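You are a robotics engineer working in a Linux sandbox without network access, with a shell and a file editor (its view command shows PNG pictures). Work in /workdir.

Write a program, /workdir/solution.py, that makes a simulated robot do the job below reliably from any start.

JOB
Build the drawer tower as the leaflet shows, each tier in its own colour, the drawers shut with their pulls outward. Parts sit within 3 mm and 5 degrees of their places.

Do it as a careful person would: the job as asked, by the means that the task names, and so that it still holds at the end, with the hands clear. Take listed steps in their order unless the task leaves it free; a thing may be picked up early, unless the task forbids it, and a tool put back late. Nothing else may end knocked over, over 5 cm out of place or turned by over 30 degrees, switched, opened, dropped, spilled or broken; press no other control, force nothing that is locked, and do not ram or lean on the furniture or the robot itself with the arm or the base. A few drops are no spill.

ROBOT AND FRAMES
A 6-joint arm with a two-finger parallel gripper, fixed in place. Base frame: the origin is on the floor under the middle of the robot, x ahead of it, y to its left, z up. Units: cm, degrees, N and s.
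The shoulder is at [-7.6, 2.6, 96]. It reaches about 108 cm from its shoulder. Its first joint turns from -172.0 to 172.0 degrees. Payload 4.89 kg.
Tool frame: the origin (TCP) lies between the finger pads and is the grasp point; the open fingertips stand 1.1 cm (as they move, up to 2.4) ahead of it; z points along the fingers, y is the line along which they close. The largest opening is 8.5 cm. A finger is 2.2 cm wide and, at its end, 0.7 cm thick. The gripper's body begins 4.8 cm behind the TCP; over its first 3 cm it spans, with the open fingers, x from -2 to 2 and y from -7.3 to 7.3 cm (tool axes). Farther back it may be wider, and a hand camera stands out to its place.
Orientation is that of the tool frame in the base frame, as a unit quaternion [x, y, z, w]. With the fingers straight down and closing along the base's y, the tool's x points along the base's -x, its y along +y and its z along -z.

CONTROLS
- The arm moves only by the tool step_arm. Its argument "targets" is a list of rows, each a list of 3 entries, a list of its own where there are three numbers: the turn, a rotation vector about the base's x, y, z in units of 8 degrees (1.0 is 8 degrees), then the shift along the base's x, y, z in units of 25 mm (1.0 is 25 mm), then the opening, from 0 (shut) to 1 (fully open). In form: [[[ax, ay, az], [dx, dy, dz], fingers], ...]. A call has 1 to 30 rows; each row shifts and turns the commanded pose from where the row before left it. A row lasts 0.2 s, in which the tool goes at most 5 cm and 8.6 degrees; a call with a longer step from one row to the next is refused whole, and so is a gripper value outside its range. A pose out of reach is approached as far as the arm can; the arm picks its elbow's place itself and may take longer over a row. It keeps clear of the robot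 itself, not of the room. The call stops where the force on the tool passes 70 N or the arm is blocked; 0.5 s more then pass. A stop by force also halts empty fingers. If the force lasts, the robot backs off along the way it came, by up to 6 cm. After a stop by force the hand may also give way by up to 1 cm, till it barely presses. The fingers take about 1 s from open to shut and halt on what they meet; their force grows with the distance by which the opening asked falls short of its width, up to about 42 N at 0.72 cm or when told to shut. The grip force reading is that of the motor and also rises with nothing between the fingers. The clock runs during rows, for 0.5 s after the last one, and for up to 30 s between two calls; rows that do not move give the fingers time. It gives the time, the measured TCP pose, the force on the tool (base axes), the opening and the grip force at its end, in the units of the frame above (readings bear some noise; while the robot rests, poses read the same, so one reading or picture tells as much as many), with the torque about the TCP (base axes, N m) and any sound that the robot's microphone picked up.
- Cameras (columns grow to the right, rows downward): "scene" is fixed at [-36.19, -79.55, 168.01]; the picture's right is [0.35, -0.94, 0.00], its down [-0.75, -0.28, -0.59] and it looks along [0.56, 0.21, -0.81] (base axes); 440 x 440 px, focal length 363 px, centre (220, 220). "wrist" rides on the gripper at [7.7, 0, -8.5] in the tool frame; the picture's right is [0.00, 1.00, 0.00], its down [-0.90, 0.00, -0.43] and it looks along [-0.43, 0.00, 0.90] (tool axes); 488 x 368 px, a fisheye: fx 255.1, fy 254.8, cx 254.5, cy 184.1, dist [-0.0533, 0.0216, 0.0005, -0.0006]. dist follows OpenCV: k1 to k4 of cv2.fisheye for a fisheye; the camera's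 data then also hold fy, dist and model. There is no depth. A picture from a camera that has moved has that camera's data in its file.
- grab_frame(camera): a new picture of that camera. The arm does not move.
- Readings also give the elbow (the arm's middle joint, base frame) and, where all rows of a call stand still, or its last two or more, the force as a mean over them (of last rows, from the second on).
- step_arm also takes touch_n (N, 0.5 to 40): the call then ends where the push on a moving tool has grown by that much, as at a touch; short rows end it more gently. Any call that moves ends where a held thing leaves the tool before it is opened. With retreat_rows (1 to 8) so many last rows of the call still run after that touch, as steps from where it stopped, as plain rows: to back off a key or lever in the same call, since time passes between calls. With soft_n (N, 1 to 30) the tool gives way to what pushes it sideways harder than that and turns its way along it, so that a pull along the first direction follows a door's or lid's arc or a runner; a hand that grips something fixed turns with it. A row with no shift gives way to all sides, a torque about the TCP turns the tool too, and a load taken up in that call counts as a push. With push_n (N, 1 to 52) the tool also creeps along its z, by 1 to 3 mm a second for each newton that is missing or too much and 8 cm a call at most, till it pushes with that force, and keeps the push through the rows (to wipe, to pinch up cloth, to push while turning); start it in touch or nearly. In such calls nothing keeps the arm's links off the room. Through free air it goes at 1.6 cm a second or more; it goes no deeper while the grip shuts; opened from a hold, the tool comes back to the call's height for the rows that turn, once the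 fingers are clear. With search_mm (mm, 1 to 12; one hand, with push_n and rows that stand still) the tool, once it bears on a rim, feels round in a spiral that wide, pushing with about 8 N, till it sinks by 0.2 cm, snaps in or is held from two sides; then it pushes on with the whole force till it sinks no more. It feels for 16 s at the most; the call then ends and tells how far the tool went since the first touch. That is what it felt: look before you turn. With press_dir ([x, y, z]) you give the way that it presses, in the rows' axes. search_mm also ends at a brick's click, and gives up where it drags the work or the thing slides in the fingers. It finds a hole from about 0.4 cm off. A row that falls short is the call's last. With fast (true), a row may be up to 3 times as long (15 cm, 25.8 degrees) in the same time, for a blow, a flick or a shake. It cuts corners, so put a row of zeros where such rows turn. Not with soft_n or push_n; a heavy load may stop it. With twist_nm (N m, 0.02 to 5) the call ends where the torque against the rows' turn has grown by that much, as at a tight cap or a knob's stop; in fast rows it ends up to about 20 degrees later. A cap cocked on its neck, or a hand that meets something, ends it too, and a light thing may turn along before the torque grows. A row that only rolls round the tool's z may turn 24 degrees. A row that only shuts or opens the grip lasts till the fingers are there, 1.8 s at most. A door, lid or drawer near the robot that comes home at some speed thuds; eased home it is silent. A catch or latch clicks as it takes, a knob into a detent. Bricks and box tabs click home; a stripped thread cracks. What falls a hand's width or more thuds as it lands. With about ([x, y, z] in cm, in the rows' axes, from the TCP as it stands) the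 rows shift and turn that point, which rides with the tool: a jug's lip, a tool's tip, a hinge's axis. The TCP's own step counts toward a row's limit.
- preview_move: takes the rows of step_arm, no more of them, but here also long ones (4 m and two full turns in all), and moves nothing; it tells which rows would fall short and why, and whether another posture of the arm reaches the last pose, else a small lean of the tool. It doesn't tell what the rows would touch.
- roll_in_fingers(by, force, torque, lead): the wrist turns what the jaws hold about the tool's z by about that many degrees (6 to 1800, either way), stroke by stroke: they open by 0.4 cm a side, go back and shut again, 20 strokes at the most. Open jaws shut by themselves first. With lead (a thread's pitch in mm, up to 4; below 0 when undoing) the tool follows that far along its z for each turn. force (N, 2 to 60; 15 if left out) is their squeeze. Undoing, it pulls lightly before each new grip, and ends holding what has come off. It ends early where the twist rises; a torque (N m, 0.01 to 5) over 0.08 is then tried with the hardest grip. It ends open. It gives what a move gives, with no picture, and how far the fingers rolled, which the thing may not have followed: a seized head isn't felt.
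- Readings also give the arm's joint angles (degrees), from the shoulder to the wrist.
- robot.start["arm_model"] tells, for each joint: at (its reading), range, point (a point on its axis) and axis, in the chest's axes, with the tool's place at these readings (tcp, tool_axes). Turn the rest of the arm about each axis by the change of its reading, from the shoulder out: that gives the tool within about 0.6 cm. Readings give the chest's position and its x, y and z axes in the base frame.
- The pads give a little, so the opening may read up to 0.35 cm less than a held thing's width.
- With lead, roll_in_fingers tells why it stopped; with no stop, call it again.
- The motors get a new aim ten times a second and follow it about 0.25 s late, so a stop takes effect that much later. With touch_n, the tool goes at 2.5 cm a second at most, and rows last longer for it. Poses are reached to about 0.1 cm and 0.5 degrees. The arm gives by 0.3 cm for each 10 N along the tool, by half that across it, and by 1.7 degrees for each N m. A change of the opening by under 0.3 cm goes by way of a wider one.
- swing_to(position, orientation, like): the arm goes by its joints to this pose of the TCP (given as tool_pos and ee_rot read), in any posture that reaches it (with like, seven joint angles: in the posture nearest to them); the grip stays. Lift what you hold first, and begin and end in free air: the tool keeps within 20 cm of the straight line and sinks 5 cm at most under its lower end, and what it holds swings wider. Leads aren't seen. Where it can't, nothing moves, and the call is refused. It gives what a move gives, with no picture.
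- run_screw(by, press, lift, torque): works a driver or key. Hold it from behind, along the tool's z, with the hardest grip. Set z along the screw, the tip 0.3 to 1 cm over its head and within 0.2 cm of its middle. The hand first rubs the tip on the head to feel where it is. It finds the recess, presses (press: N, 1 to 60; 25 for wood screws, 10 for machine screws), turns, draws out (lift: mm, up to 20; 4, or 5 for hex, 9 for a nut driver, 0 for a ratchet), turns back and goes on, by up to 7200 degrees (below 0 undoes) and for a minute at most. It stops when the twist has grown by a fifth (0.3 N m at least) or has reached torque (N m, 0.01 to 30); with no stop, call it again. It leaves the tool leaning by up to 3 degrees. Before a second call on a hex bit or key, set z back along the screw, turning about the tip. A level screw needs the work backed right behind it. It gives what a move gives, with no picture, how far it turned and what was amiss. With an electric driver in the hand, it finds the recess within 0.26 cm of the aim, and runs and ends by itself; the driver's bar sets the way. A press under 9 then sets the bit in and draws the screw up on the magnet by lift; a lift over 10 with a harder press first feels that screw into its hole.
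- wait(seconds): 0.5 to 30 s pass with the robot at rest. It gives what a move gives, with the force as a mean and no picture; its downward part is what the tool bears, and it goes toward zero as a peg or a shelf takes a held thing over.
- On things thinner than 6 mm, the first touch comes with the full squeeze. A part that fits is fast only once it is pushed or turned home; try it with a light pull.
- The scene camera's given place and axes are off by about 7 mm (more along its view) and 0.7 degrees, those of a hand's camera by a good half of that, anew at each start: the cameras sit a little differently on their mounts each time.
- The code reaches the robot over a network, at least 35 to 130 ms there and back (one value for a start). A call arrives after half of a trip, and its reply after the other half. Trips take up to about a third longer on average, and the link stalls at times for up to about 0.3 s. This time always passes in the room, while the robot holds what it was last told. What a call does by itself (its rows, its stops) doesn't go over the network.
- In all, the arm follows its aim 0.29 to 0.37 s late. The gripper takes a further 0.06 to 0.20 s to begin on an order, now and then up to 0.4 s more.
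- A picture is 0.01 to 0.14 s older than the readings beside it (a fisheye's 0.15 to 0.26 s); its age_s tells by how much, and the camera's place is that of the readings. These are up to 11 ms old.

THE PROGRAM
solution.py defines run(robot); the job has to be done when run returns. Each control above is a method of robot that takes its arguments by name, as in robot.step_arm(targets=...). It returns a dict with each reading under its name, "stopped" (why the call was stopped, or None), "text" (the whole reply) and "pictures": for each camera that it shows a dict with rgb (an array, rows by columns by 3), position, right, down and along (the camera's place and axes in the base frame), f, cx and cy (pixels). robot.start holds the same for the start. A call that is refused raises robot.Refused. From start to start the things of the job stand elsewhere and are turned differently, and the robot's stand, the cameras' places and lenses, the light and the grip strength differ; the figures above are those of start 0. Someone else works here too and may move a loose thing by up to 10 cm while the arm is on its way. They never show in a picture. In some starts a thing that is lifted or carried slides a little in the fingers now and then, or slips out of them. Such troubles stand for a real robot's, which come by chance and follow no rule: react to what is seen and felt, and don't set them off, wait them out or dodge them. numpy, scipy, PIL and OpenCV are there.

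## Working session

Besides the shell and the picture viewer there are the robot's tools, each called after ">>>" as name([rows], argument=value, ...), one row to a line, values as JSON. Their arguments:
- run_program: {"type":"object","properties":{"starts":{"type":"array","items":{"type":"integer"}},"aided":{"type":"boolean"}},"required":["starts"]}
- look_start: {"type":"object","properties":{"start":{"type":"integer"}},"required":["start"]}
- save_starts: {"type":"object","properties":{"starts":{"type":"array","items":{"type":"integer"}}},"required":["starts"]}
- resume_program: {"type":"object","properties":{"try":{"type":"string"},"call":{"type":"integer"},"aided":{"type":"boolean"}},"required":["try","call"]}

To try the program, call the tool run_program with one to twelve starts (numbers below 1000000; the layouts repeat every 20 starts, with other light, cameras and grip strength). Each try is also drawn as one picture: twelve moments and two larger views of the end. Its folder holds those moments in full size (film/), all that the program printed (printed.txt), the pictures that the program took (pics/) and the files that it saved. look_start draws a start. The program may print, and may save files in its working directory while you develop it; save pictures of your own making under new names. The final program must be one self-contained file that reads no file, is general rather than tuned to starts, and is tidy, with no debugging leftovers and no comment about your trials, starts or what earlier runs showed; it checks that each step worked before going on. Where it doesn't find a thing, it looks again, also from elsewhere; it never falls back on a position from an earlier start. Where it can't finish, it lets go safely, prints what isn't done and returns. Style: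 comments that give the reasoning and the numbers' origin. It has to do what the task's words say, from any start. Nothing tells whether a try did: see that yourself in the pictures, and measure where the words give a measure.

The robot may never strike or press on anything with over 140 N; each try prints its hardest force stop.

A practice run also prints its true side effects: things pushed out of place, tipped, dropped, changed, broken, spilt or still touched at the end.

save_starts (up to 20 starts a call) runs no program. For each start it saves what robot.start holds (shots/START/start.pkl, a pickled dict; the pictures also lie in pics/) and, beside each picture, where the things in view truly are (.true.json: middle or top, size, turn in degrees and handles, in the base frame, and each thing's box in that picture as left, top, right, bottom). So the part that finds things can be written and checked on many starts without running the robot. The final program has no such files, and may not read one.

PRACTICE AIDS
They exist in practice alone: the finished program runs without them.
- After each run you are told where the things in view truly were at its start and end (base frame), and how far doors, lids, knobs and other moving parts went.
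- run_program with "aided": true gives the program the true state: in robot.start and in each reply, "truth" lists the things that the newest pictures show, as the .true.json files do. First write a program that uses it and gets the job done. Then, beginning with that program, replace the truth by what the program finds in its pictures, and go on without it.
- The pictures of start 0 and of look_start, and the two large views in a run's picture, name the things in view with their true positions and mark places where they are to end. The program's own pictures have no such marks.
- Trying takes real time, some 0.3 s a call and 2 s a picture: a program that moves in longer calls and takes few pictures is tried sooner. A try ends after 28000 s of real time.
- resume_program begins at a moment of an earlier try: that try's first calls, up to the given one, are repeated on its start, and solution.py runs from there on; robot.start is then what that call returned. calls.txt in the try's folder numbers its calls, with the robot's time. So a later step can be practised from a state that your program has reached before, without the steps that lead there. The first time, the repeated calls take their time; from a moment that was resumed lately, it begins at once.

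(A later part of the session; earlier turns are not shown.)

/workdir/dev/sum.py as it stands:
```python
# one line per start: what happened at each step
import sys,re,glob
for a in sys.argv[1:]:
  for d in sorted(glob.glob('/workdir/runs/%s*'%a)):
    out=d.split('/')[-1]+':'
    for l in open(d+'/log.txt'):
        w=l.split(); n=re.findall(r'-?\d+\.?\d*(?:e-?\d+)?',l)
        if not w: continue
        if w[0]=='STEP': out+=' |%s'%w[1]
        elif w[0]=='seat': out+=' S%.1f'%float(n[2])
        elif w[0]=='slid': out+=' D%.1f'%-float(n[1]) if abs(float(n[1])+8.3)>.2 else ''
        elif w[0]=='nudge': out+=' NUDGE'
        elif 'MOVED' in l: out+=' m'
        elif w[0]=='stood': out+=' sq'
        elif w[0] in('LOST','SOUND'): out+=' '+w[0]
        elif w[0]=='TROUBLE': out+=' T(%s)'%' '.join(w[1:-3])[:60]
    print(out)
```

```bash
cd /workdir; cp solution.py old/sol_042.py; python dev/sum.py 042; ls runs/042_start1013 | grep -v -E "^(v|s|t)[0-9]"; ls runs/042_start1013/pics | tail -4
```

```text
042_start1003: |0 |1 S-0.0 |2 S-0.1 |3 S0.1 |4 S0.1 |5 S0.1 |6 S0.7 S0.1 |7 S0.0 |8 S0.0 |9 S0.0 |10 S0.0 |11 S0.0 |12 S0.0 |13 D8.9 D3.3 |14 D9.4 D8.9 D8.9 D3.3 |15 D8.9 D3.7 |16 D3.9 |17 S0.1
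042_start1004: |0 |1 m sq m S0.7 S0.5 m sq m S0.0 |2 S0.0 |3 S0.1 |4 S0.2 |5 S0.2 |6 S0.0 |7 S0.0 |8 S0.1 |9 S0.0 |10 m S0.0 |11 S0.0 |12 S-0.0 |13 D2.8 |14 D8.8 D8.8 D2.8 |15 D3.8 |16 |16 D3.7 |17 m S0.1
042_start1006: |0 LOST T(a part slipped out of the fingers) |1 m sq S0.0 |2 S0.4 S0.0 |3 S0.1 |4 m S3.9 S0.1 |5 S0.1 |6 S-0.0 |7 m sq S0.0 |8 S0.0 |9 S0.1 |10 S0.0 |11 S0.0 |12 S0.1 |13 |13 D3.3 |14 m |14 m m D3.2 |15 D9.1 D3.9 |16 D3.8 |17 m S1.5 S0.1
042_start1007: |0 |1 S0.5 S0.7 S0.6 sq S0.6 S0.0 |2 S-0.0 |3 S0.1 |4 m S-0.0 |5 S0.1 |6 S-0.0 |7 S0.0 |8 S0.0 |9 S0.0 |10 S0.0 |11 S0.1 |12 S0.0 |13 D8.9 D3.3 |14 |14 D3.4 |15 m D8.8 D8.8 D3.9 |16 m D3.7 |17 S0.1
042_start1008: |0 |1 m m sq S0.0 |2 S0.6 S0.1 |3 S0.1 |4 S0.1 |5 S0.1 |6 S0.1 |7 S0.0 |8 S0.0 |9 S0.0 |10 S0.1 |11 S0.0 |12 S0.1 |13 D3.3 |14 |14 D3.3 |15 D3.8 |16 D3.8 |17 S0.1
042_start1009: |0 |1 S0.7 S0.0 |2 S0.0 |3 S4.6 S4.7 S4.7 S4.7 S0.1 |4 S0.2 |5 S0.1 |6 S0.1 |7 S0.0 |8 m S0.1 |9 S0.0 |10 m S0.1 |11 S0.0 |12 S0.1 |13 m D3.2 |14 |14 D8.9 D3.3 |15 D3.8 |16 m D8.9 D8.9 D3.8 |17 S0.0
042_start1012: |0 |1 S-0.0 |2 m sq S-0.0 |3 m S4.7 S4.7 S0.2 |4 S0.1 |5 S0.1 |6 S0.1 |7 S0.0 |8 S0.0 |9 S0.0 |10 m sq S0.0 |11 S0.0 |12 S0.1 |13 D9.0 D3.4 |14 D9.6 D3.3 |15 D3.8 |16 D3.8 |17 m S-0.2
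042_start1013: |0 |1 S0.0 |2 S0.5 S0.0 |3 S4.7 S4.6 S4.6 S4.7 S4.7 S4.6 S4.8 S4.6 S4.7 S4.7 S4.6 S4.7 S4.7 S4.8 S0.2 |4 S0.1 |5 S0.1 |6 S0.1 |7 S0.0 |8 S0.1 |9 m S-0.0 |10 m sq S-0.0 |11 S0.0 |12 S0.1 |13 D3.3 |14 |14 m D3.2 |15 D9.2 m D8.9 D8.8 D3.8 |16 D3.9 |17 T(the pink cup does not stand as it was last seen) m S1.4 S1.4 S1.4 S1.4 S1.4 S1.4 S1.4 S1.4 S1.4 S1.5 S1.5 S1.4 S1.4 S1.4 S1.4 S1.4 S1.4 S1.4 S1.5 S1.5 S1.4 S1.5 S1.5 S-0.1
042_start1017: |0 |1 S-0.0 |2 S-0.0 |3 S0.1 |4 S0.1 |5 S0.1 |6 S0.0 |7 S-0.0 |8 S-0.0 |9 S0.0 |10 S0.1 |11 S-0.0 |12 S0.0 |13 m D3.4 |14 |14 m D8.8 D3.4 |15 NUDGE D3.8 |16 m D3.8 |17 S0.2
042_start1019: |0 |1 S0.0 |2 S0.0 |3 S0.1 |4 S0.1 |5 S0.2 |6 S0.0 |7 S0.0 |8 S-0.0 |9 S-0.0 |10 S0.0 |11 S0.1 |12 S0.0 |13 |13 D8.9 D3.4 |14 |14 m D3.4 |15 D8.9 D3.8 |16 D3.8 |17 S0.1
042_start1022: |0 |1 S0.1 |2 S0.5 S-0.0 |3 S0.1 |4 S0.1 |5 S0.2 |6 S0.0 |7 S0.0 |8 S0.1 |9 S0.0 |10 S0.0 |11 S0.7 S0.1 |12 S0.0 |13 m D3.4 |14 |14 D3.3 |15 D3.8 |16 m D3.9 |17 S0.2
042_start1034: |0 |1 S0.0 |2 S0.5 S0.0 |3 S0.1 |4 S0.1 |5 S0.1 |6 S0.1 |7 m m sq m S-0.0 |8 S0.1 |9 S0.1 |10 S0.0 |11 S0.7 S0.0 |12 S0.1 |13 D8.9 D3.2 |14 D3.2 |15 D3.7 |16 D3.2 |17 T(the pink cup does not stand as it was last seen) S1.3 S0.1
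calls.txt
film
film.png
log.txt
pics
printed.txt
solution.py
950_wrist.json
950_wrist.png
959_wrist.json
959_wrist.png
```

View /workdir/runs/042_start1013/film.png

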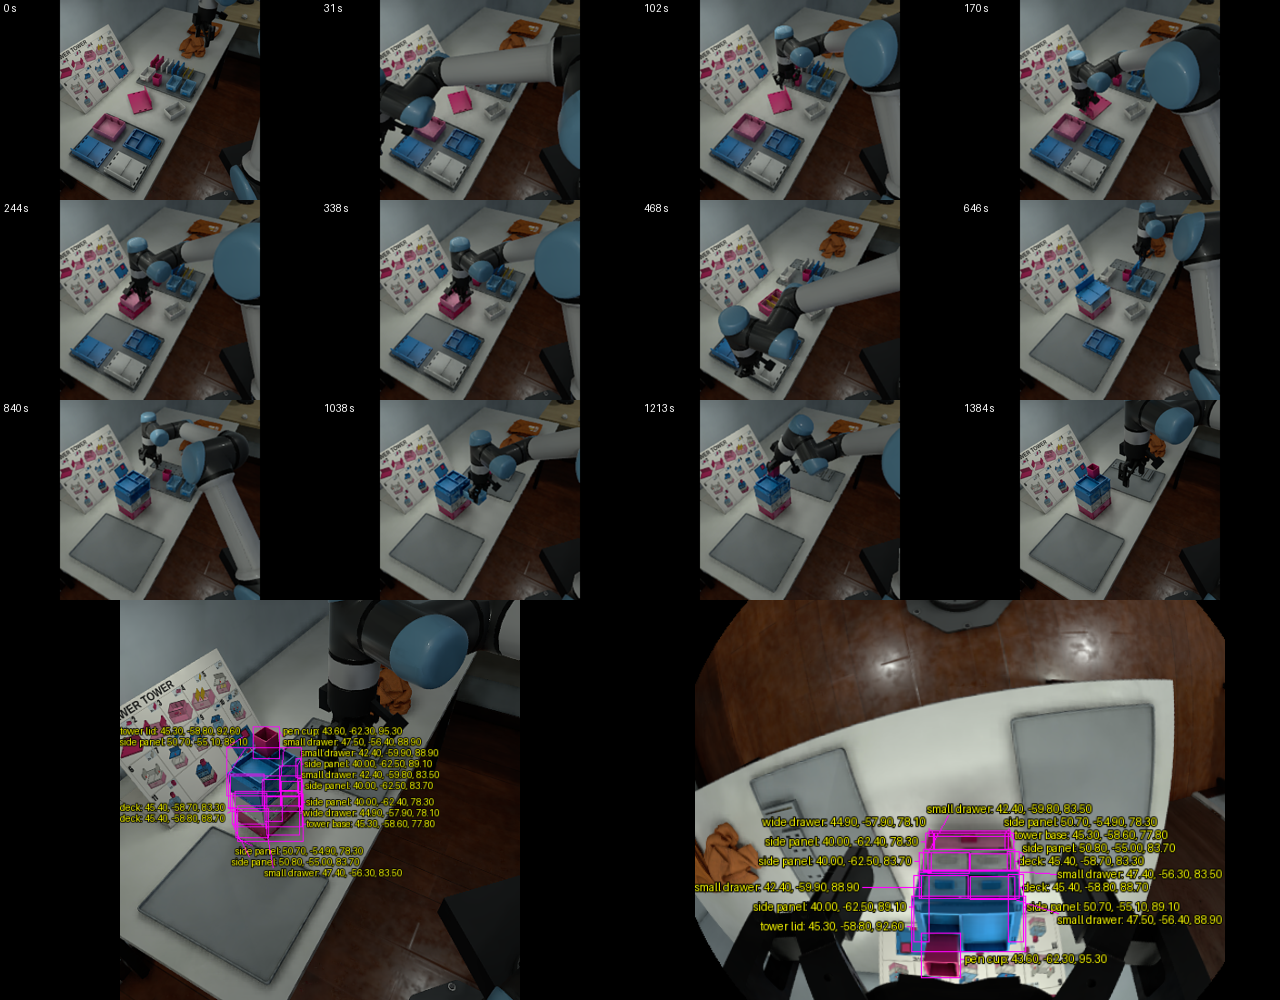

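```bash
cd /workdir; head -c 700 shots/1003/pics/000_scene.true.json; echo; cat src/20_shapes.py; grep -E "track|check|STEP|slid|pushed" runs/042_start1006/log.txt | tail -75 | cut -c1-110
```

```text
{"time_s": 0.0, "things": [{"name": "tower base", "centre": [54.1, -67.6, 77.8], "size": [14.3, 10.0, 5.5], "yaw": 111.0, "tilt": 0, "foot_top_z": [75.0, 80.5], "box": [198, 168, 268, 214]}, {"name": "side panel", "centre": [35.1, -96.1, 78.6], "size": [0.9, 10.0, 6.0], "yaw": 129.0, "tilt": 0, "foot_top_z": [75.6, 81.6], "box": [351, 217, 395, 258]}, {"name": "side panel", "centre": [32.8, -93.3, 78.6], "size": [0.9, 10.0, 6.0], "yaw": 129.0, "tilt": 0, "foot_top_z": [75.6, 81.6], "box": [340, 226, 385, 268]}, {"name": "wide drawer", "centre": [67.2, -51.2, 77.6], "size": [12.0, 10.7, 4.2], "yaw": -46.0, "tilt": 0, "foot_top_z": [75.5, 79.7], "box": [135, 126, 193, 175]}, {"name": "divider"
# ---------------------------------------------------------------------------
# The kit. Sizes were measured by fitting these models to close pictures from
# many sides. Each part's x runs across the tower, y to its back and z up.
# ---------------------------------------------------------------------------

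class Shape:
    """A solid made of boxes, less `cut`, plus `extra`, with points along its edges."""

    SPACING = 0.3

    def __init__(self, solid, cut=(), extra=()):
        spans = np.array([*solid, *cut, *extra], float).reshape(-1, 3, 2)
        self.grid = [np.unique(spans[:, a].round(3)) for a in range(3)]
        cells = np.stack(np.meshgrid(*[(g[1:] + g[:-1]) / 2 for g in self.grid], indexing="ij"), -1)
        self.filled = np.zeros(cells.shape[:3], bool)
        for i, span in enumerate(spans):
            inside = ((cells > span[:, 0]) & (cells < span[:, 1])).all(-1)
            self.filled[inside] = not len(solid) <= i < len(solid) + len(cut)
        self.boxes = self._merge_cells()
        self.low, self.high = self.boxes[:, 0].min(0), self.boxes[:, 1].max(0)
        self.outline = np.array([[self.low, self.high]])
        self.middle, self.radius = (self.low + self.high) / 2, length(self.high - self.low) / 2
        self.corners = np.array(list(itertools.product(*zip(self.low, self.high))))
        self.balls = balls_in(self.outline, 0.7)
        self._trace_edges()
        self._spot_faces()

    def _merge_cells(self):
        left, boxes = self.filled.copy(), []
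        while left.any():
            low = np.argwhere(left)[0]
            high = low + 1
            for a in range(3):
                step = np.eye(3, dtype=int)[a]
                while high[a] < left.shape[a] and self.filled[tuple(map(slice, low, high + step))].all():
                    high = high + step
            left[tuple(map(slice, low, high))] = False
            boxes.append([[self.grid[a][end[a]] for a in range(3)] for end in (low, high)])
        return np.array(boxes)

    def _trace_edges(self):
        """A grid line is an outer edge where one of its four cells is filled, an inner one with three."""
        rows, padded = [], np.pad(self.filled, 1)
        for a in range(3):
            b, c = (a + 1) % 3, (a + 2) % 3
            cells = padded.transpose(a, b, c)[1:-1]
            for j, k in itertools.product(range(len(self.grid[b])), range(len(self.grid[c]))):
                first = 0
                for four, run in itertools.groupby(map(tuple, cells[:, j:j + 2, k:k + 2].reshape(-1, 4))):
                    last = first + len(list(run))
                    begin, end = self.grid[a][first] + 0.1, self.grid[a][last] - 0.1   # corners are blurred
                    first = last
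                    if sum(four) not in (1, 3) or end - begin < 0.07:
                        continue
                    outer = sum(four) == 1
                    odd = four.index(outer)
                    point, outward = np.zeros(3), np.zeros(3)
                    point[[b, c]] = self.grid[b][j], self.grid[c][k]
                    outward[[b, c]] = (np.array([odd // 2, odd % 2]) * 2 - 1) * (-1 if outer else 1)
                    count = max(1, int((end - begin) / self.SPACING))
                    for i in range(count):
                        point[a] = begin + (i + 0.5) / count * (end - begin)
                        rows.append([*point, *np.eye(3)[a], *outward, outer, a * 10000 + j * 100 + k])
        rows = np.array(rows)
        self.points, self.along, self.outward = rows[:, :3], rows[:, 3:6], rows[:, 6:9]
        self.outer = rows[:, 9] > 0
        _, self.line, counts = np.unique(rows[:, 10], return_inverse=True, return_counts=True)
        self.rarity = counts[self.line] ** -0.7     # short edges tell parts apart; long ones are everywhere

    def _spot_faces(self):
        """Points just off the surface, to read the part's colour at."""
        spots = []
        for low, high in self.boxes:
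            counts = np.maximum(1, ((high - low) / 1.2).astype(int))
            for a, side in itertools.product(range(3), (0, 1)):
                axes = [low[i] + (np.arange(counts[i]) + 0.5) / counts[i] * (high - low)[i] for i in range(3)]
                axes[a] = [high[a] + 0.02 if side else low[a] - 0.02]
                spots += itertools.product(*axes)
        spots = np.array(spots)
        self.spots = spots[box_distance(spots, self.boxes) > 0.01]


TABLE = 75.0        # height of the table's top
TRAY = 0.5          # the floor of the kit's trays lies this much higher
PLATE = 0.8         # thickness of base, decks and top
FEET = 0.2          # under the base
WALL = 4.6          # clear height of a tier
TIER = PLATE + WALL
ROUNDED = 0.03      # edges are rounded, so they appear this much lower
FACE = PLATE - ROUNDED
SIDE_X = 6.55       # middle of the side panels' slots
GROOVE_X = 2.0      # middle of the wide drawer's grooves


def slots(*middles):
    return mirrored(mirrored([(6.25, 6.85, y - 0.65, y + 0.65, -1, 1) for y in middles], 0), 1)


def drawer(half, extra=()):
    """Origin under the middle of the box; the pull points to -y."""
    return Shape([(-half, half, -4.65, 4.65, 0, 4.2 - ROUNDED), (-1.27, 1.27, -5.97, -4.65, 2.28, 2.67)],
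                 [(0.24 - half, half - 0.24, -4.42, 4.42, 0.28, 5)], extra)


FLOOR = (-7.15, 7.15, -5, 5, 0, FACE)
BACK = (-6.02, 6.02, 4.63, 5, FACE, 5.3 - ROUNDED)
RIBS = mirrored(mirrored([(x - 0.1, x + 0.1, 4.0, 4.42, 0.28, 3.35)
                          for x in (GROOVE_X - 0.32, GROOVE_X + 0.32)], 0), 1)
SHAPES = {
    "base": Shape([FLOOR, BACK], slots(1.4)),
    "deck": Shape([FLOOR, BACK, (-0.05, 0.05, -4.3, 4.63, FACE, 1.1)], slots(1.4, 3.6)),
    "top": Shape([FLOOR, (-5.82, 5.82, -4.61, 4.61, FACE, 2.4 - ROUNDED)],
                 slots(3.6) + [(-5.5, 0.69, -4.3, 4.3, FACE, 3), (1.03, 5.5, -4.3, -0.46, FACE, 3),
                               (1.03, 5.5, -0.12, 4.3, FACE, 3)]),
    # A side's origin lies under its body, between the lower tabs. The tabs are chamfered, so they look slimmer.
    "side": Shape([(-0.435, 0.435, -4.95, 4.95, 0, WALL - ROUNDED)]
                  + mirrored([(-0.18, 0.18, 3.02, 4.06, WALL - ROUNDED, WALL + 0.68), (-0.2, 0.2, 0.85, 1.95, -0.7, 0)], 1)),
    "divider": Shape([(-0.14, 0.14, -4.3, 4.3, 0, 3.68)]),
    "wide drawer": drawer(5.94, RIBS),
    "small drawer": drawer(2.86),
    # The cup's upright corners are well rounded, so they are cut back.
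    "cup": Shape([(-2.1, 2.1, -2.1, 2.1, 0, 6.2 - ROUNDED)],
                 [(-1.85, 1.85, -1.85, 1.85, 0.25, 7)] + mirrored(mirrored([(1.96, 3, 1.96, 3, -1, 7)], 0), 1)),
    # An A3 sheet, with 1.5 cm to spare all round for the scene camera's error.
    "leaflet": Shape([(-22.5, 22.5, -1.5, 3, 0, 31.2)]),
}

# What the kit holds, in the order in which it is looked for: large and plain to see first.
KIT = [("base", "pink", 1), ("deck", "blue", 1), ("deck", "white", 1), ("top", "blue", 1),
       ("wide drawer", "pink", 1), ("small drawer", "blue", 2), ("small drawer", "white", 2),
       ("cup", "pink", 1), ("side", "blue", 2), ("side", "white", 2), ("side", "pink", 2),
       ("divider", "yellow", 2)]

RACKED = {"side": 3.6, "divider": 3.0}      # these cannot stand by themselves and come in racks, so far apart

# Turns about z that leave a part looking and fitting the same.
ALIKE = {"side": (0, 180), "divider": (0, 180), "cup": (0, 90, 180, 270)}


class Part:
    def __init__(self, kind, colour, pose):
        self.kind, self.colour, self.shape, self.pose = kind, colour, SHAPES[kind], pose
        self.facing = 0.0       # how much speaks for this end being the front
        self.place = None       # in the tower's frame, once it is built in

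    def __str__(self):
        return f"{self.colour} {self.kind}"

    @property
    def middle(self):
        return carry(self.pose, self.shape.middle)

    def at(self, pose):
        return Part(self.kind, self.colour, pose)


  track 47 pink wide drawer 0.87 [-0.   -0.05 -0.01]
  check 47 yellow divider 0.84 [ 0.   -0.02 -0.    0.37  0.11 -0.11]
STEP 6 ('deck', 'white') 402.4 call 235
  track 51 pink base 0.78 [-0.02  0.01 -0.05]
  track 53 pink base 0.95 [-0.02 -0.07  0.06]
  check 53 white deck 0.95 [ 0.   -0.   -0.   -0.01 -0.01  0.01]
STEP 7 ('side', 'white') 445.0 call 262
  track 56 white deck 0.9 [-0.03  0.04 -0.17]
  track 58 white deck 0.84 [ 0.    0.02 -0.18]
  check 58 white side 0.81 [ 0.02 -0.03 -0.   -0.34 -0.27  0.25]
STEP 8 ('side', 'white') 497.0 call 296
  track 61 white deck 0.83 [-0.13  0.07 -0.02]
  track 62 white deck 0.83 [ 0.03 -0.06  0.13]
  check 62 white side 0.88 [ 0.03 -0.08 -0.02 -0.14  0.3  -0.3 ]
STEP 9 ('deck', 'blue') 540.4 call 323
  track 66 white deck 0.82 [0.04 0.07 0.18]
  track 68 white deck 0.98 [ 0.01  0.01 -0.12]
  check 68 blue deck 0.97 [-0.02  0.02  0.02  0.4  -0.11  0.03]
STEP 10 ('side', 'blue') 589.4 call 355
  track 71 blue deck 0.94 [-0.02  0.03  0.01]
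  track 72 blue deck 0.82 [-0.05  0.03 -0.2 ]
  check 72 blue side 0.77 [-0.03 -0.09  0.04 -0.19 -0.07  0.03]
STEP 11 ('side', 'blue') 627.3 call 378
  track 75 blue deck 0.8 [-0.04  0.05 -0.01]
  track 76 blue deck 0.83 [ 0.01 -0.03 -0.  ]
  check 76 blue side 0.77 [-0.02 -0.13  0.13 -0.55  0.68  0.43]
STEP 12 ('top', 'blue') 672.8 call 406
  track 80 blue deck 0.92 [-0.02 -0.02  0.04]
  track 82 blue deck 0.94 [-0.05  0.09 -0.04]
  check 82 blue top 0.94 [ 0.   -0.    0.02  0.09 -0.   -0.  ]
STEP 13 ('small drawer', 'white') 722.6 call 437
STEP 13 ('small drawer', 'white') 767.1 call 460
  track 91 white deck 0.82 [ 0.16 -0.06  0.02]
  slid [ 0.1  -8.34  0.28 -0.04  0.12  0.31] [0.4 0.6 0.3]
  slid [ 0.05 -3.34  0.11 -0.04  0.12  0.31] [ 0.   0.  -0.1]
  pushed  0.09 [-0.2  2.   0.2]
  track 93 white deck 0.81 [-0.   -0.04  0.12]
  check 93 white small drawer 0.83 [ 0.15 -0.    0.   -0.05  0.13 -0.13]
STEP 14 ('small drawer', 'white') 829.5 call 499
STEP 14 ('small drawer', 'white') 869.8 call 522
  track 102 white deck 0.85 [ 0.02 -0.05  0.21]
  slid [ 0.11 -8.34  0.21 -0.07 -0.17  0.  ] [ 1.2  1.1 -1.4]
  slid [-0.01 -3.24  0.13 -0.06 -0.15 -0.15] [ 0.   0.4 -0.3]
  pushed stopped in row 10: the force o -0.03 [0.1 0.7 0.1]
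  track 104 white deck 0.78 [0.03 0.05 0.07]
  check 104 white small drawer 0.8 [-0.04  0.06  0.01  0.22 -0.18  0.02]
STEP 15 ('small drawer', 'blue') 928.4 call 557
  track 108 blue deck 0.93 [-0.07  0.12  0.09]
  slid [ 0.16 -9.06  0.23 -0.29 -0.18 -0.18] [-1.6  0.9 -1.4]
  slid [ 0.06 -8.21  0.2   0.02 -0.27 -0.08] [ 0.2 -0.2  0. ]
  slid [ 0.08 -3.87  0.14  0.02 -0.27 -0.08] [ 0.8  0.2 -1. ]
  pushed  0.06 [0.6 0.4 0. ]
  track 110 blue deck 0.96 [-0.03  0.02 -0.01]
  check 110 blue small drawer 0.94 [ 0.14 -0.04  0.02 -0.54 -0.14  0.2 ]
STEP 16 ('small drawer', 'blue') 991.1 call 595
  track 114 blue deck 0.95 [0.02 0.01 0.03]
  slid [-0.01 -8.29  0.34  0.12  0.06  0.14] [ 0.4 -0.9 -0.8]
  slid [-0.03 -3.8   0.43  0.12  0.06  0.14] [-0.3 -0.1 -0.7]
  pushed  0.07 [ 0.1  1.8 -0.4]
  track 116 blue deck 0.94 [-0.02  0.02 -0.04]
  check 116 blue small drawer 0.93 [ 0.06 -0.05  0.01 -0.31 -0.02  0.37]
STEP 17 ('cup', 'pink') 1048.2 call 627
  track 120 blue top 0.9 [-0.06  0.   -0.12]
  track 121 blue top 0.93 [ 0.03 -0.   -0.02]
  check 121 pink cup 0.88 [ 0.05 -0.09  0.22  0.16  0.23 -0.88]
  track 122 pink base 0.9 [ 0.08 -0.17 -0.  ]
  check 122 pink wide drawer 0.92 [ 0.16 -0.16  0.   -0.76 -0.41  0.37]
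  track 123 white deck 0.78 [0.04 0.02 0.27]
  check 123 white small drawer 0.89 [ 0.11  0.04  0.01 -0.61 -0.13 -0.1 ]
  track 123 white deck 0.81 [0.  0.  0.1]
  check 123 white small drawer 0.89 [ 0.01  0.01  0.   -0.13 -0.09 -0.63]
  track 124 blue deck 0.91 [-0.11  0.08 -0.32]
  check 124 blue small drawer 0.93 [ 0.16 -0.01  0.   -0.38  0.09 -0.17]
  track 124 blue deck 0.9 [-0.    0.03 -0.04]
  check 124 blue small drawer 0.89 [ 0.04 -0.04  0.   -0.35 -0.15  0.61]
```

```bash
cd /workdir; ls; wc -l src/*.py
```

```text
__pycache__
build.sh
dev
g.py
mont.py
old
pics
res.sh
runs
shots
solution.py
src
st
st2
start0
tab.py
v
     4 src/05_log.py
   126 src/10_geometry.py
   156 src/20_shapes.py
   105 src/30_robot_model.py
   394 src/40_vision.py
   242 src/50_finding.py
   105 src/55_paths.py
   112 src/60_arm.py
    83 src/65_grips.py
   278 src/70_surveyor.py
   124 src/75_planner.py
   406 src/80_builder.py
    12 src/90_run.py
  2147 total
```

```bash
cd /workdir; cat src/80_builder.py
```

```text
# ---------------------------------------------------------------------------
# Handling the parts.
# ---------------------------------------------------------------------------

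class Builder(Planner):
    def pick(self, part, grip):
        arm = self.arm
        # A part that has been found at the same place again and again is there, even if it shows poorly from close by.
        expected, enough = part.pose, max(0.42, BORNE_OUT - 0.06 * len(self.failed))
        self.failed.append(grip)
        arm.set_fingers(max(grip.open, PEEP))
        self.go(self.hover_over(part, grip))
        if not self.refit(part, [self.look()], enough) or abs(between(expected, part.pose)[5]) > 10:
            raise Trouble(f"the {part} does not stand as it was last seen")
        arm.set_fingers(grip.open)
        above = shift(z=-2.5) @ self.hover_over(part, grip)
        arm.line(above, rest=1)
        arm.settle(above, within=0.1)
        way = between(arm.pose, part.pose @ grip.taking)[2]
        if not arm.line(shift(z=way) @ arm.aim, stride=0.5, rest=1, touch_n=5):
            arm.line(shift(z=5) @ arm.aim)
            raise Trouble(f"the fingers met something on their way down to the {part}")
        self.close_on(part, grip)
        self.failed.clear()
        self.loose.remove(part)
        self.vacated.append(part.at(part.pose))
        if part.kind not in RACKED:
            self.measure_held(resting=True)
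        arm.line(shift(z=LIFT[part.kind]) @ arm.aim, stride=1.0, rest=2)
        log("  lifted", arm.gap, arm.force, arm.reply["time"])
        self.measure_held()

    def close_on(self, part, grip, tipped=True):
        """The fingers centre the part and square it to themselves; in their own plane it stays as it was."""
        arm = self.arm
        off = untwist(inverse(arm.pose) @ part.pose @ (grip.taking if tipped else grip.tool))
        arm.set_fingers(0)
        arm.follow([], 2)
        log("  gripped", arm.gap, arm.reply["finger_force"], arm.force, off)
        if abs(arm.gap - grip.width) > min(0.4, grip.width / 2):
            arm.set_fingers(grip.open)
            raise Trouble(f"the fingers did not close on the {part}")
        self.in_hand = self.as_taken = twist(off * (1, 0, 1, 0, 1, 0)) @ inverse(grip.tool)
        self.held, self.grip, arm.holding = part, grip, grip.width

    def release(self):
        arm, part = self.arm, self.held
        part.pose = arm.pose @ self.in_hand
        self.held = None
        arm.set_fingers(self.grip.width + LET_GO)
        arm.follow([], 1)
        return part

    def rise_from(self, part):
        """Straight up out of the part, to where it can be seen between the fingers."""
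        arm = self.arm
        rise = between(arm.pose, self.hover_over(part, self.grip))[2] + 1
        arm.line(shift(z=min(rise, HEADROOM)) @ arm.aim, stride=1.0)
        arm.set_fingers(WIDEST if self.paths.room(arm.pose, WIDEST, self.things()) > 0.8 else arm.opening)
        arm.follow([], 1)
        return self.look()

    def lower(self, depth, force):
        """Down by up to this much. True if the push has grown by `force` before that."""
        return not self.arm.line(shift(z=-depth) @ self.arm.aim, stride=0.2 if depth < 2.5 else 0.35, touch_n=force)

    def set_down(self, goal):
        """Put the held part on the table or a tray, by feel."""
        self.go(shift(z=3) @ goal @ inverse(self.in_hand))
        self.measure_held()
        self.arm.line(shift(z=TRAY + 0.7) @ goal @ inverse(self.in_hand), stride=0.5, touch_n=4)
        self.lower(TRAY + 1.5, 2.5)
        part = self.release()
        part.pose = levelled(part.at(shift(*part.pose[:3, 3]) @ turn(z=yaw_of(part.pose))))
        self.loose.append(part)
        if not self.refit(part, [self.rise_from(part)]):
            raise Trouble(f"the {part} does not stand where it was put")

    # --- From above ---

    def vantages(self, over, parts):
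        """A held plate hides what is under it. These poses beside `over` leave most of the parts in view."""
        points = np.vstack([carry(part.pose, part.shape.points[::3]) for part in parts])

        def worth(tool):
            seen = self.held_view.imagined_from(tool).visible(points, [self.held.at(tool @ self.in_hand)])
            return seen.mean() - length(between(over, tool)) / 100
        return sorted((shift(x, y, 1) @ over for x, y in itertools.product(range(-12, 13, 3), repeat=2)), key=worth)[:-12:-1]

    def sight(self, place):
        """Bring the held part near its place and measure both in one picture, so that the camera's errors cancel."""
        kind = self.held.kind
        # A side would come within 1 mm of the back wall, so it keeps outboard while it is below its top.
        outboard = shift(0.6 * np.sign(place[0, 3]) if kind == "side" else 0)
        over = shift(z=LEAD_IN[kind] + 1.5) @ self.datum(kind, place) @ outboard @ place @ inverse(self.in_hand)
        hovers = self.vantages(over, self.tier_at(place)[1:]) if kind in ("deck", "top") else []
        self.go(next((hover for hover in hovers if self.way_to(hover)), over))
        goal = self.datum(kind, place, [self.measure_held()]) @ place
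        if hovers:
            self.arm.line(shift(z=LEAD_IN[kind] + 3) @ goal @ inverse(self.in_hand), stride=2.0, rest=2)
            self.measure_held()
        return goal

    def square_up(self, goal):
        """Stand a side that has slid on its tabs, just beside their slots, and grip it anew."""
        arm, part, beside = self.arm, self.held, goal @ shift(0, 0.7, LEAD_IN["side"])
        arm.line(shift(z=0.7) @ beside @ inverse(self.in_hand), stride=0.3, rest=1, touch_n=3)
        if self.lower(1.8, 2.5):
            standing = untwist(inverse(beside) @ arm.pose @ self.in_hand)
            log("  stood", standing)
            part.pose = beside @ shift(y=standing[1])
            arm.set_fingers(self.grip.width + 0.5)      # so little that it cannot fall over
            arm.line(part.pose @ self.grip.tool, stride=0.3, rest=2, touch_n=4)
            self.close_on(part, self.grip, tipped=False)
        arm.line(shift(z=0.6) @ arm.aim, stride=0.5, rest=2)
        self.measure_held()
        if self.slid:       # a slide that is only imagined would make it seem home when it stands on its tabs
            self.in_hand = self.as_taken

    def feel_in(self, goal):
        """Lower the held part to this pose. If it meets something on the way, raise it again and say False."""
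        arm, kind, home = self.arm, self.held.kind, goal @ inverse(self.in_hand)
        # The wide drawer comes down 7 mm ahead of the back wall, and is slid back just above the floor.
        back = 0.7 * goal[:3, 1] * (kind == "wide drawer")
        ready = shift(*-back) @ shift(z=LEAD_IN[kind] + 0.3) @ home

        def height():
            return -between(arm.pose, home)[2]

        target = ready
        for _ in range(3 * arm.line(ready, stride=0.5, rest=1, touch_n=4)):
            arm.settle(target)
            if not back.any():
                self.lower(height() + 0.8, 4)
            elif not self.lower(height() - 0.6, 2):
                arm.line(shift(*back) @ arm.aim, stride=0.15, rest=1, touch_n=2)
                self.lower(1.2, 3)
            log("  seat", untwist(inverse(goal) @ arm.pose @ self.in_hand), arm.gap)
            if height() < LEAD_IN[kind] / 2:
                return True
            # The joints lag unevenly as they start, so it may have strayed. It now barely presses and can be slid over.
            target = shift(z=between(ready, arm.pose)[2] + 0.03) @ ready
            if length(between(arm.pose, target)[:2]) < 0.06:
                break
        arm.line(shift(z=max(0, between(arm.pose, ready)[2]) + 0.7) @ arm.aim, stride=0.5, rest=2)
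        self.measure_held()
        return False

    def insert(self, approach):
        """Put the held part into the pose that `approach` brings it over, and let go. The tabs' chamfers
        catch an error of 1.5 mm, so where it does not go in, places that far around are tried."""
        for radius, angles in ((0.15, (90, 270, 0, 180)), (0.2, (45, 225, 135, 315)), (0.32, range(0, 360, 45))):
            goal = approach()
            asides = [radius * turn(z=angle)[:2, 0] for angle in angles]
            if self.held.kind == "wide drawer":     # only its width is tight
                asides = [aside for aside in asides if abs(aside[0]) > 0.1]
            for count, aside in enumerate([(0, 0), (0, 0), *asides]):
                if self.held.kind == "side" and (count == 2 or self.slid):
                    self.square_up(goal)
                if self.feel_in(goal @ shift(*aside)):
                    part = self.release()
                    part.pose = goal
                    return part
        raise Trouble(f"the {self.held} does not go in")

    def seat(self, place):
        part = self.insert(lambda: self.sight(place))
        part.place = place
        self.built.append(part)
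        self.check_built(part, [self.rise_from(part)])

    def lay_down(self, goal):
        def approach():
            self.go(shift(z=LEAD_IN[self.held.kind] + 1.5) @ goal @ inverse(self.in_hand))
            self.measure_held()
            return goal

        if self.held.kind not in RACKED:
            return self.set_down(goal)
        self.loose.append(self.insert(approach))
        self.rise_from(self.loose[-1])

    # --- From the front ---

    def thread(self, goal, outward, out):
        """Push the held drawer on till it stands `out` or catches on the tower's front; returns how far it stands out.

        Its back passes the sides' front edges at 9.45 cm and the start of the deck's middle rib at 8.8 cm.
        Between these it can be eased outward, away from the rib, without catching on the side.
        """
        arm, way, left = self.arm, goal[:3, 1], 10.3
        for _ in range(8):
            early = left > 8.55
            arm.line(shift(*way * (left - (8.3 if early else out))) @ arm.aim, stride=0.15 if early else 0.4, touch_n=2.5)
            left = -untwist(inverse(goal) @ arm.pose @ self.in_hand)[1]
            log("  slid", untwist(inverse(goal) @ arm.pose @ self.in_hand), arm.force)
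            if not BALANCED < left < 9.15:
                break
            if left > 8.55:
                arm.line(shift(*outward * 0.09 - way * 0.25) @ arm.aim, stride=0.15, rest=1)
                left += 0.25
        return left

    def slide_in(self, place):
        """Put the held drawer most of the way into its opening, let go, and push it shut."""
        arm = self.arm
        out = self.left_out(self.grip, self.tower @ place, self.things()) or 3.8
        # Right before the tower the hand hides it, so it is measured from farther off.
        goal = self.datum("small drawer", place, self.face_tower(place[2, 3] + 2)) @ place
        way, outward = goal[:3, 1], goal[:3, 0] * np.sign(place[0, 3])
        self.go(goal @ shift(0, -11, 0.25) @ inverse(self.in_hand))
        # It has about 1 mm to spare on each side, and 2 mm above and below when it is 0.24 cm up.
        for inward, up in ((0.05, 0.27), (0.17, 0.38), (0.05, 0.45), (0.1, 0.12), (-0.08, 0.3), (0.28, 0.3), (0.1, 0.6)):
            self.measure_held()
            ready = shift(*outward * -inward) @ goal @ shift(0, -10.3, up) @ inverse(self.in_hand)
            arm.line(ready, stride=0.5, rest=1)
            arm.settle(ready, upright=0.06)
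            left = self.thread(goal, outward, out)
            if left < BALANCED:
                break
            arm.line(shift(*way * (left - 11)) @ arm.aim, stride=0.5, rest=2)
        else:
            raise Trouble(f"the {self.held} catches on the tower")
        arm.line(shift(z=-0.15) @ arm.aim)
        part = self.release()
        part.pose, part.place = goal @ shift(y=-left), place
        self.built.append(part)
        arm.line(shift(*way * -4.5) @ arm.aim, stride=1.0)
        self.shut(part)
        self.check_built(part, self.face_tower(place[2, 3] + 2))

    def shut(self, drawer):
        """Push on the drawer's pull with the shut fingers until it is home."""
        arm, goal, way = self.arm, self.tower @ drawer.place, self.tower[:3, 1]
        out = -untwist(inverse(goal) @ drawer.pose)[1]
        # The front edge of the fingertips passes 0.4 cm under the pull, which ends 5.97 cm from the middle.
        home = goal @ shift(0, -5.97 + 0.1, 1.88) @ pointing(90, 20) @ shift(1.1, 0, -tip_ahead(0))
        before = shift(*way * -(out + 1.2)) @ home
        if length(between(arm.pose, before)[:3]) > 7:
            self.go(shift(*way * -3) @ before)
        arm.set_fingers(0)
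        arm.line(before, stride=1.5, rest=1)
        arm.line(shift(*way * -0.6) @ home, stride=0.4, rest=1, touch_n=3)
        arm.line(shift(*way * (between(arm.pose, home)[:3] @ way)) @ arm.aim, stride=0.1, rest=1, touch_n=2)
        short = between(arm.pose, home)[:3] @ way
        log("  pushed", (arm.stopped or "")[:30], round(short, 2), arm.force)
        drawer.pose = goal @ shift(y=-max(0, short))
        arm.line(shift(*way * -3) @ arm.aim, stride=1.0)

    # --- Checking ---

    def measure_error(self, part, views):
        """How far a built part is off its place (shift and turn), or None if it is not seen there."""
        goal, others = self.datum(part.kind, part.place, views) @ part.place, self.things(part)
        trial = part.at(part.pose)
        fit([trial], views, others, trial.pose, (0.3, 0.3, 0.1, 1, 1, 2), (0.3, 0.6, 0, 0, 0, 1.5))
        error, score = untwist(inverse(goal) @ trial.pose), support([trial], views, others)
        log("  check", views[0].id, part, round(score, 2), error)
        if score > 0.45 and "drawer" in part.kind:
            part.pose = goal @ twist(error * (1, 1, 0, 0, 0, 1))
        return error if score > 0.45 else None

    def check_built(self, part, views):
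        """A part that two looks do not show in its place counts as loose again. Drawers may still stand out."""
        for second in (False, True):
            error = self.measure_error(part, self.face_tower(part.place[2, 3] + 2, 25) + views if second else views)
            if error is not None and (np.abs(error) < (0.3, 5 if "drawer" in part.kind else 0.3, 0.3, 4, 4, 4)).all():
                return
        self.built.remove(part)
        if error is not None:
            part.pose = self.datum(part.kind, part.place) @ part.place @ twist(error)
            self.loose.append(part)
        raise Trouble(f"the {part} is not in its place")

    def inspect(self):
        """Work on the tower may have jarred a drawer, so see that all are shut."""
        for tier in range(3):
            drawers = [part for part in self.built if "drawer" in part.kind and abs(part.place[2, 3] - floor_of(tier)) < 1]
            for attempt in range(4):
                views = self.face_tower(floor_of(tier) + 2, (0, 25, -25, 0)[attempt])
                errors = [self.measure_error(part, views) for part in drawers]
                # Drawers are pushed to 1 mm, and within 3 mm they count as shut.
                ajar = [part for part, error in zip(drawers, errors) if error is None or error[1] < -0.17]
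                if not ajar:
                    break
                for part in ajar:
                    self.shut(part)
            else:
                raise Trouble(f"the {ajar[0]} is not seen to be shut")

    # --- The steps ---

    def site_base(self, base):
        for site in self.tower_sites(base):
            plan = self.plan([base], site, self.can_lower)
            if plan:
                self.pick(*plan[:2])
                self.set_down(site)
                self.loose.remove(base)
                base.place = STEPS[0][2]
                self.built.append(base)
                return
        drawers = [part for part in self.loose if part.kind == "small drawer"]
        if not drawers:
            raise Trouble("there is no free place for the base")
        self.restage([min(drawers, key=lambda part: length(part.middle[:2] - self.workplace))])

    def restage(self, parts, goal=None):
        """Stand one of the parts in the open: out of the way, or turned so that one grip serves from there to the goal."""
        for spot in self.resting_places(parts[0]):
            if goal is None or self.plan([parts[0].at(spot)], goal, self.can_build, but=parts[:1]):
                plan = self.plan(parts, spot, self.can_lower)
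                if plan:
                    self.pick(*plan[:2])
                    return self.lay_down(plan[2])
        raise Trouble(f"the {parts[0]} cannot be reached")

    def add(self, kind, colour, place):
        parts = [part for part in self.loose if (part.kind, part.colour) == (kind, colour)]
        if not parts:
            raise Trouble(f"no {colour} {kind} was found")
        if kind == "base":
            return self.site_base(parts[0])
        goal = self.datum(kind, place) @ place
        plan = self.plan(parts, goal, self.can_build)
        if plan is None:
            return self.restage(parts, goal)
        part, grip, way = plan
        log("plan", part, round(grip.cost, 1), self.kinematics.joints(part.pose @ grip.taking), self.kinematics.joints(way @ grip.tool))
        self.pick(part, grip)
        (self.slide_in if kind == "small drawer" else self.seat)(place @ inverse(goal) @ way)

    # --- When something has gone wrong ---

    def put_aside(self):
        """Put the held part back into its rack, or down in the open, so that it can be taken anew."""
        for spot in self.resting_places(self.held):
            way = self.way_round(self.held, self.grip, spot, self.can_lower, self.things())
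            if way is not None:
                return self.lay_down(way)
        raise Trouble(f"there is nowhere to put the {self.held}")

    def recover(self):
        """Empty the hand and find out anew how things stand."""
        arm, spot = self.arm, self.arm.pose[:3, 3]
        if not arm.holding:
            self.held = None
        if self.paths.room(arm.pose, arm.gap, self.things(), self.load(), arm.joints) < 1:
            arm.line(shift(z=4) @ arm.pose, stride=0.5, touch_n=8)
        if self.held:
            self.put_aside()
        if len(self.built) > 1:
            place = STEPS[min(len(self.built), len(STEPS) - 1)][2]
            views = self.face_tower(place[2, 3], 25) + self.face_tower(place[2, 3], -25)
            self.measure_built(self.tier_at(place), self.built, views)
        if len(self.built) == 1:    # someone may have moved the bare base
            base = self.built[0]
            if not self.refit(base, self.look_at(base.middle, 26, [0, 30, -30])):
                self.vacated.append(self.built.pop())
                self.look_around(base.middle)
        self.look_around(spot)
        self.search()

    def persist(self, action, mend):
        """Carry out the action; after trouble, mend things and try again."""
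        for attempt in range(TRIES):
            try:
                if attempt:
                    mend()
                return action()
            except (Trouble, self.robot.Refused) as trouble:
                print(f"Trouble: {trouble}.")
                log("TROUBLE", trouble, "call", self.robot.n, self.arm.reply["time"])
                note(self, "t%02d%d.st" % (len(self.built), attempt))
        raise Trouble(f"{TRIES} tries in a row failed")

    def build(self):
        if not self.surveyed:
            self.persist(self.take_stock, lambda: None)
        for _ in range(3 * len(STEPS)):     # a part may have to be stood aside first
            if len(self.built) == len(STEPS):
                note(self, "s18.st")
                return self.persist(self.inspect, lambda: None)
            log("STEP", len(self.built), STEPS[len(self.built)][:2], self.arm.reply["time"], "call", self.robot.n)
            note(self, "s%02d.st" % len(self.built))
            self.persist(lambda: self.add(*STEPS[len(self.built)]), self.recover)
        raise Trouble("the work does not get on")

    def withdraw(self):
        """Lay down what is still held, and take the hand away."""
        arm = self.arm
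        if arm.holding:
            spot = next(self.resting_places(self.held), None)
            if spot is not None:
                self.go(shift(*(spot - arm.pose @ self.in_hand)[:2, 3]) @ arm.pose)
            self.lower(arm.pose[2, 3] - TABLE, 3)
            self.release()
            arm.line(shift(z=8) @ arm.aim, stride=1.0)
        self.held = None
        if self.leaflet:
            self.go(shift(*self.kinematics.spot(48, self.ahead, 108)) @ pointing(self.ahead))


TRIES = 7
```

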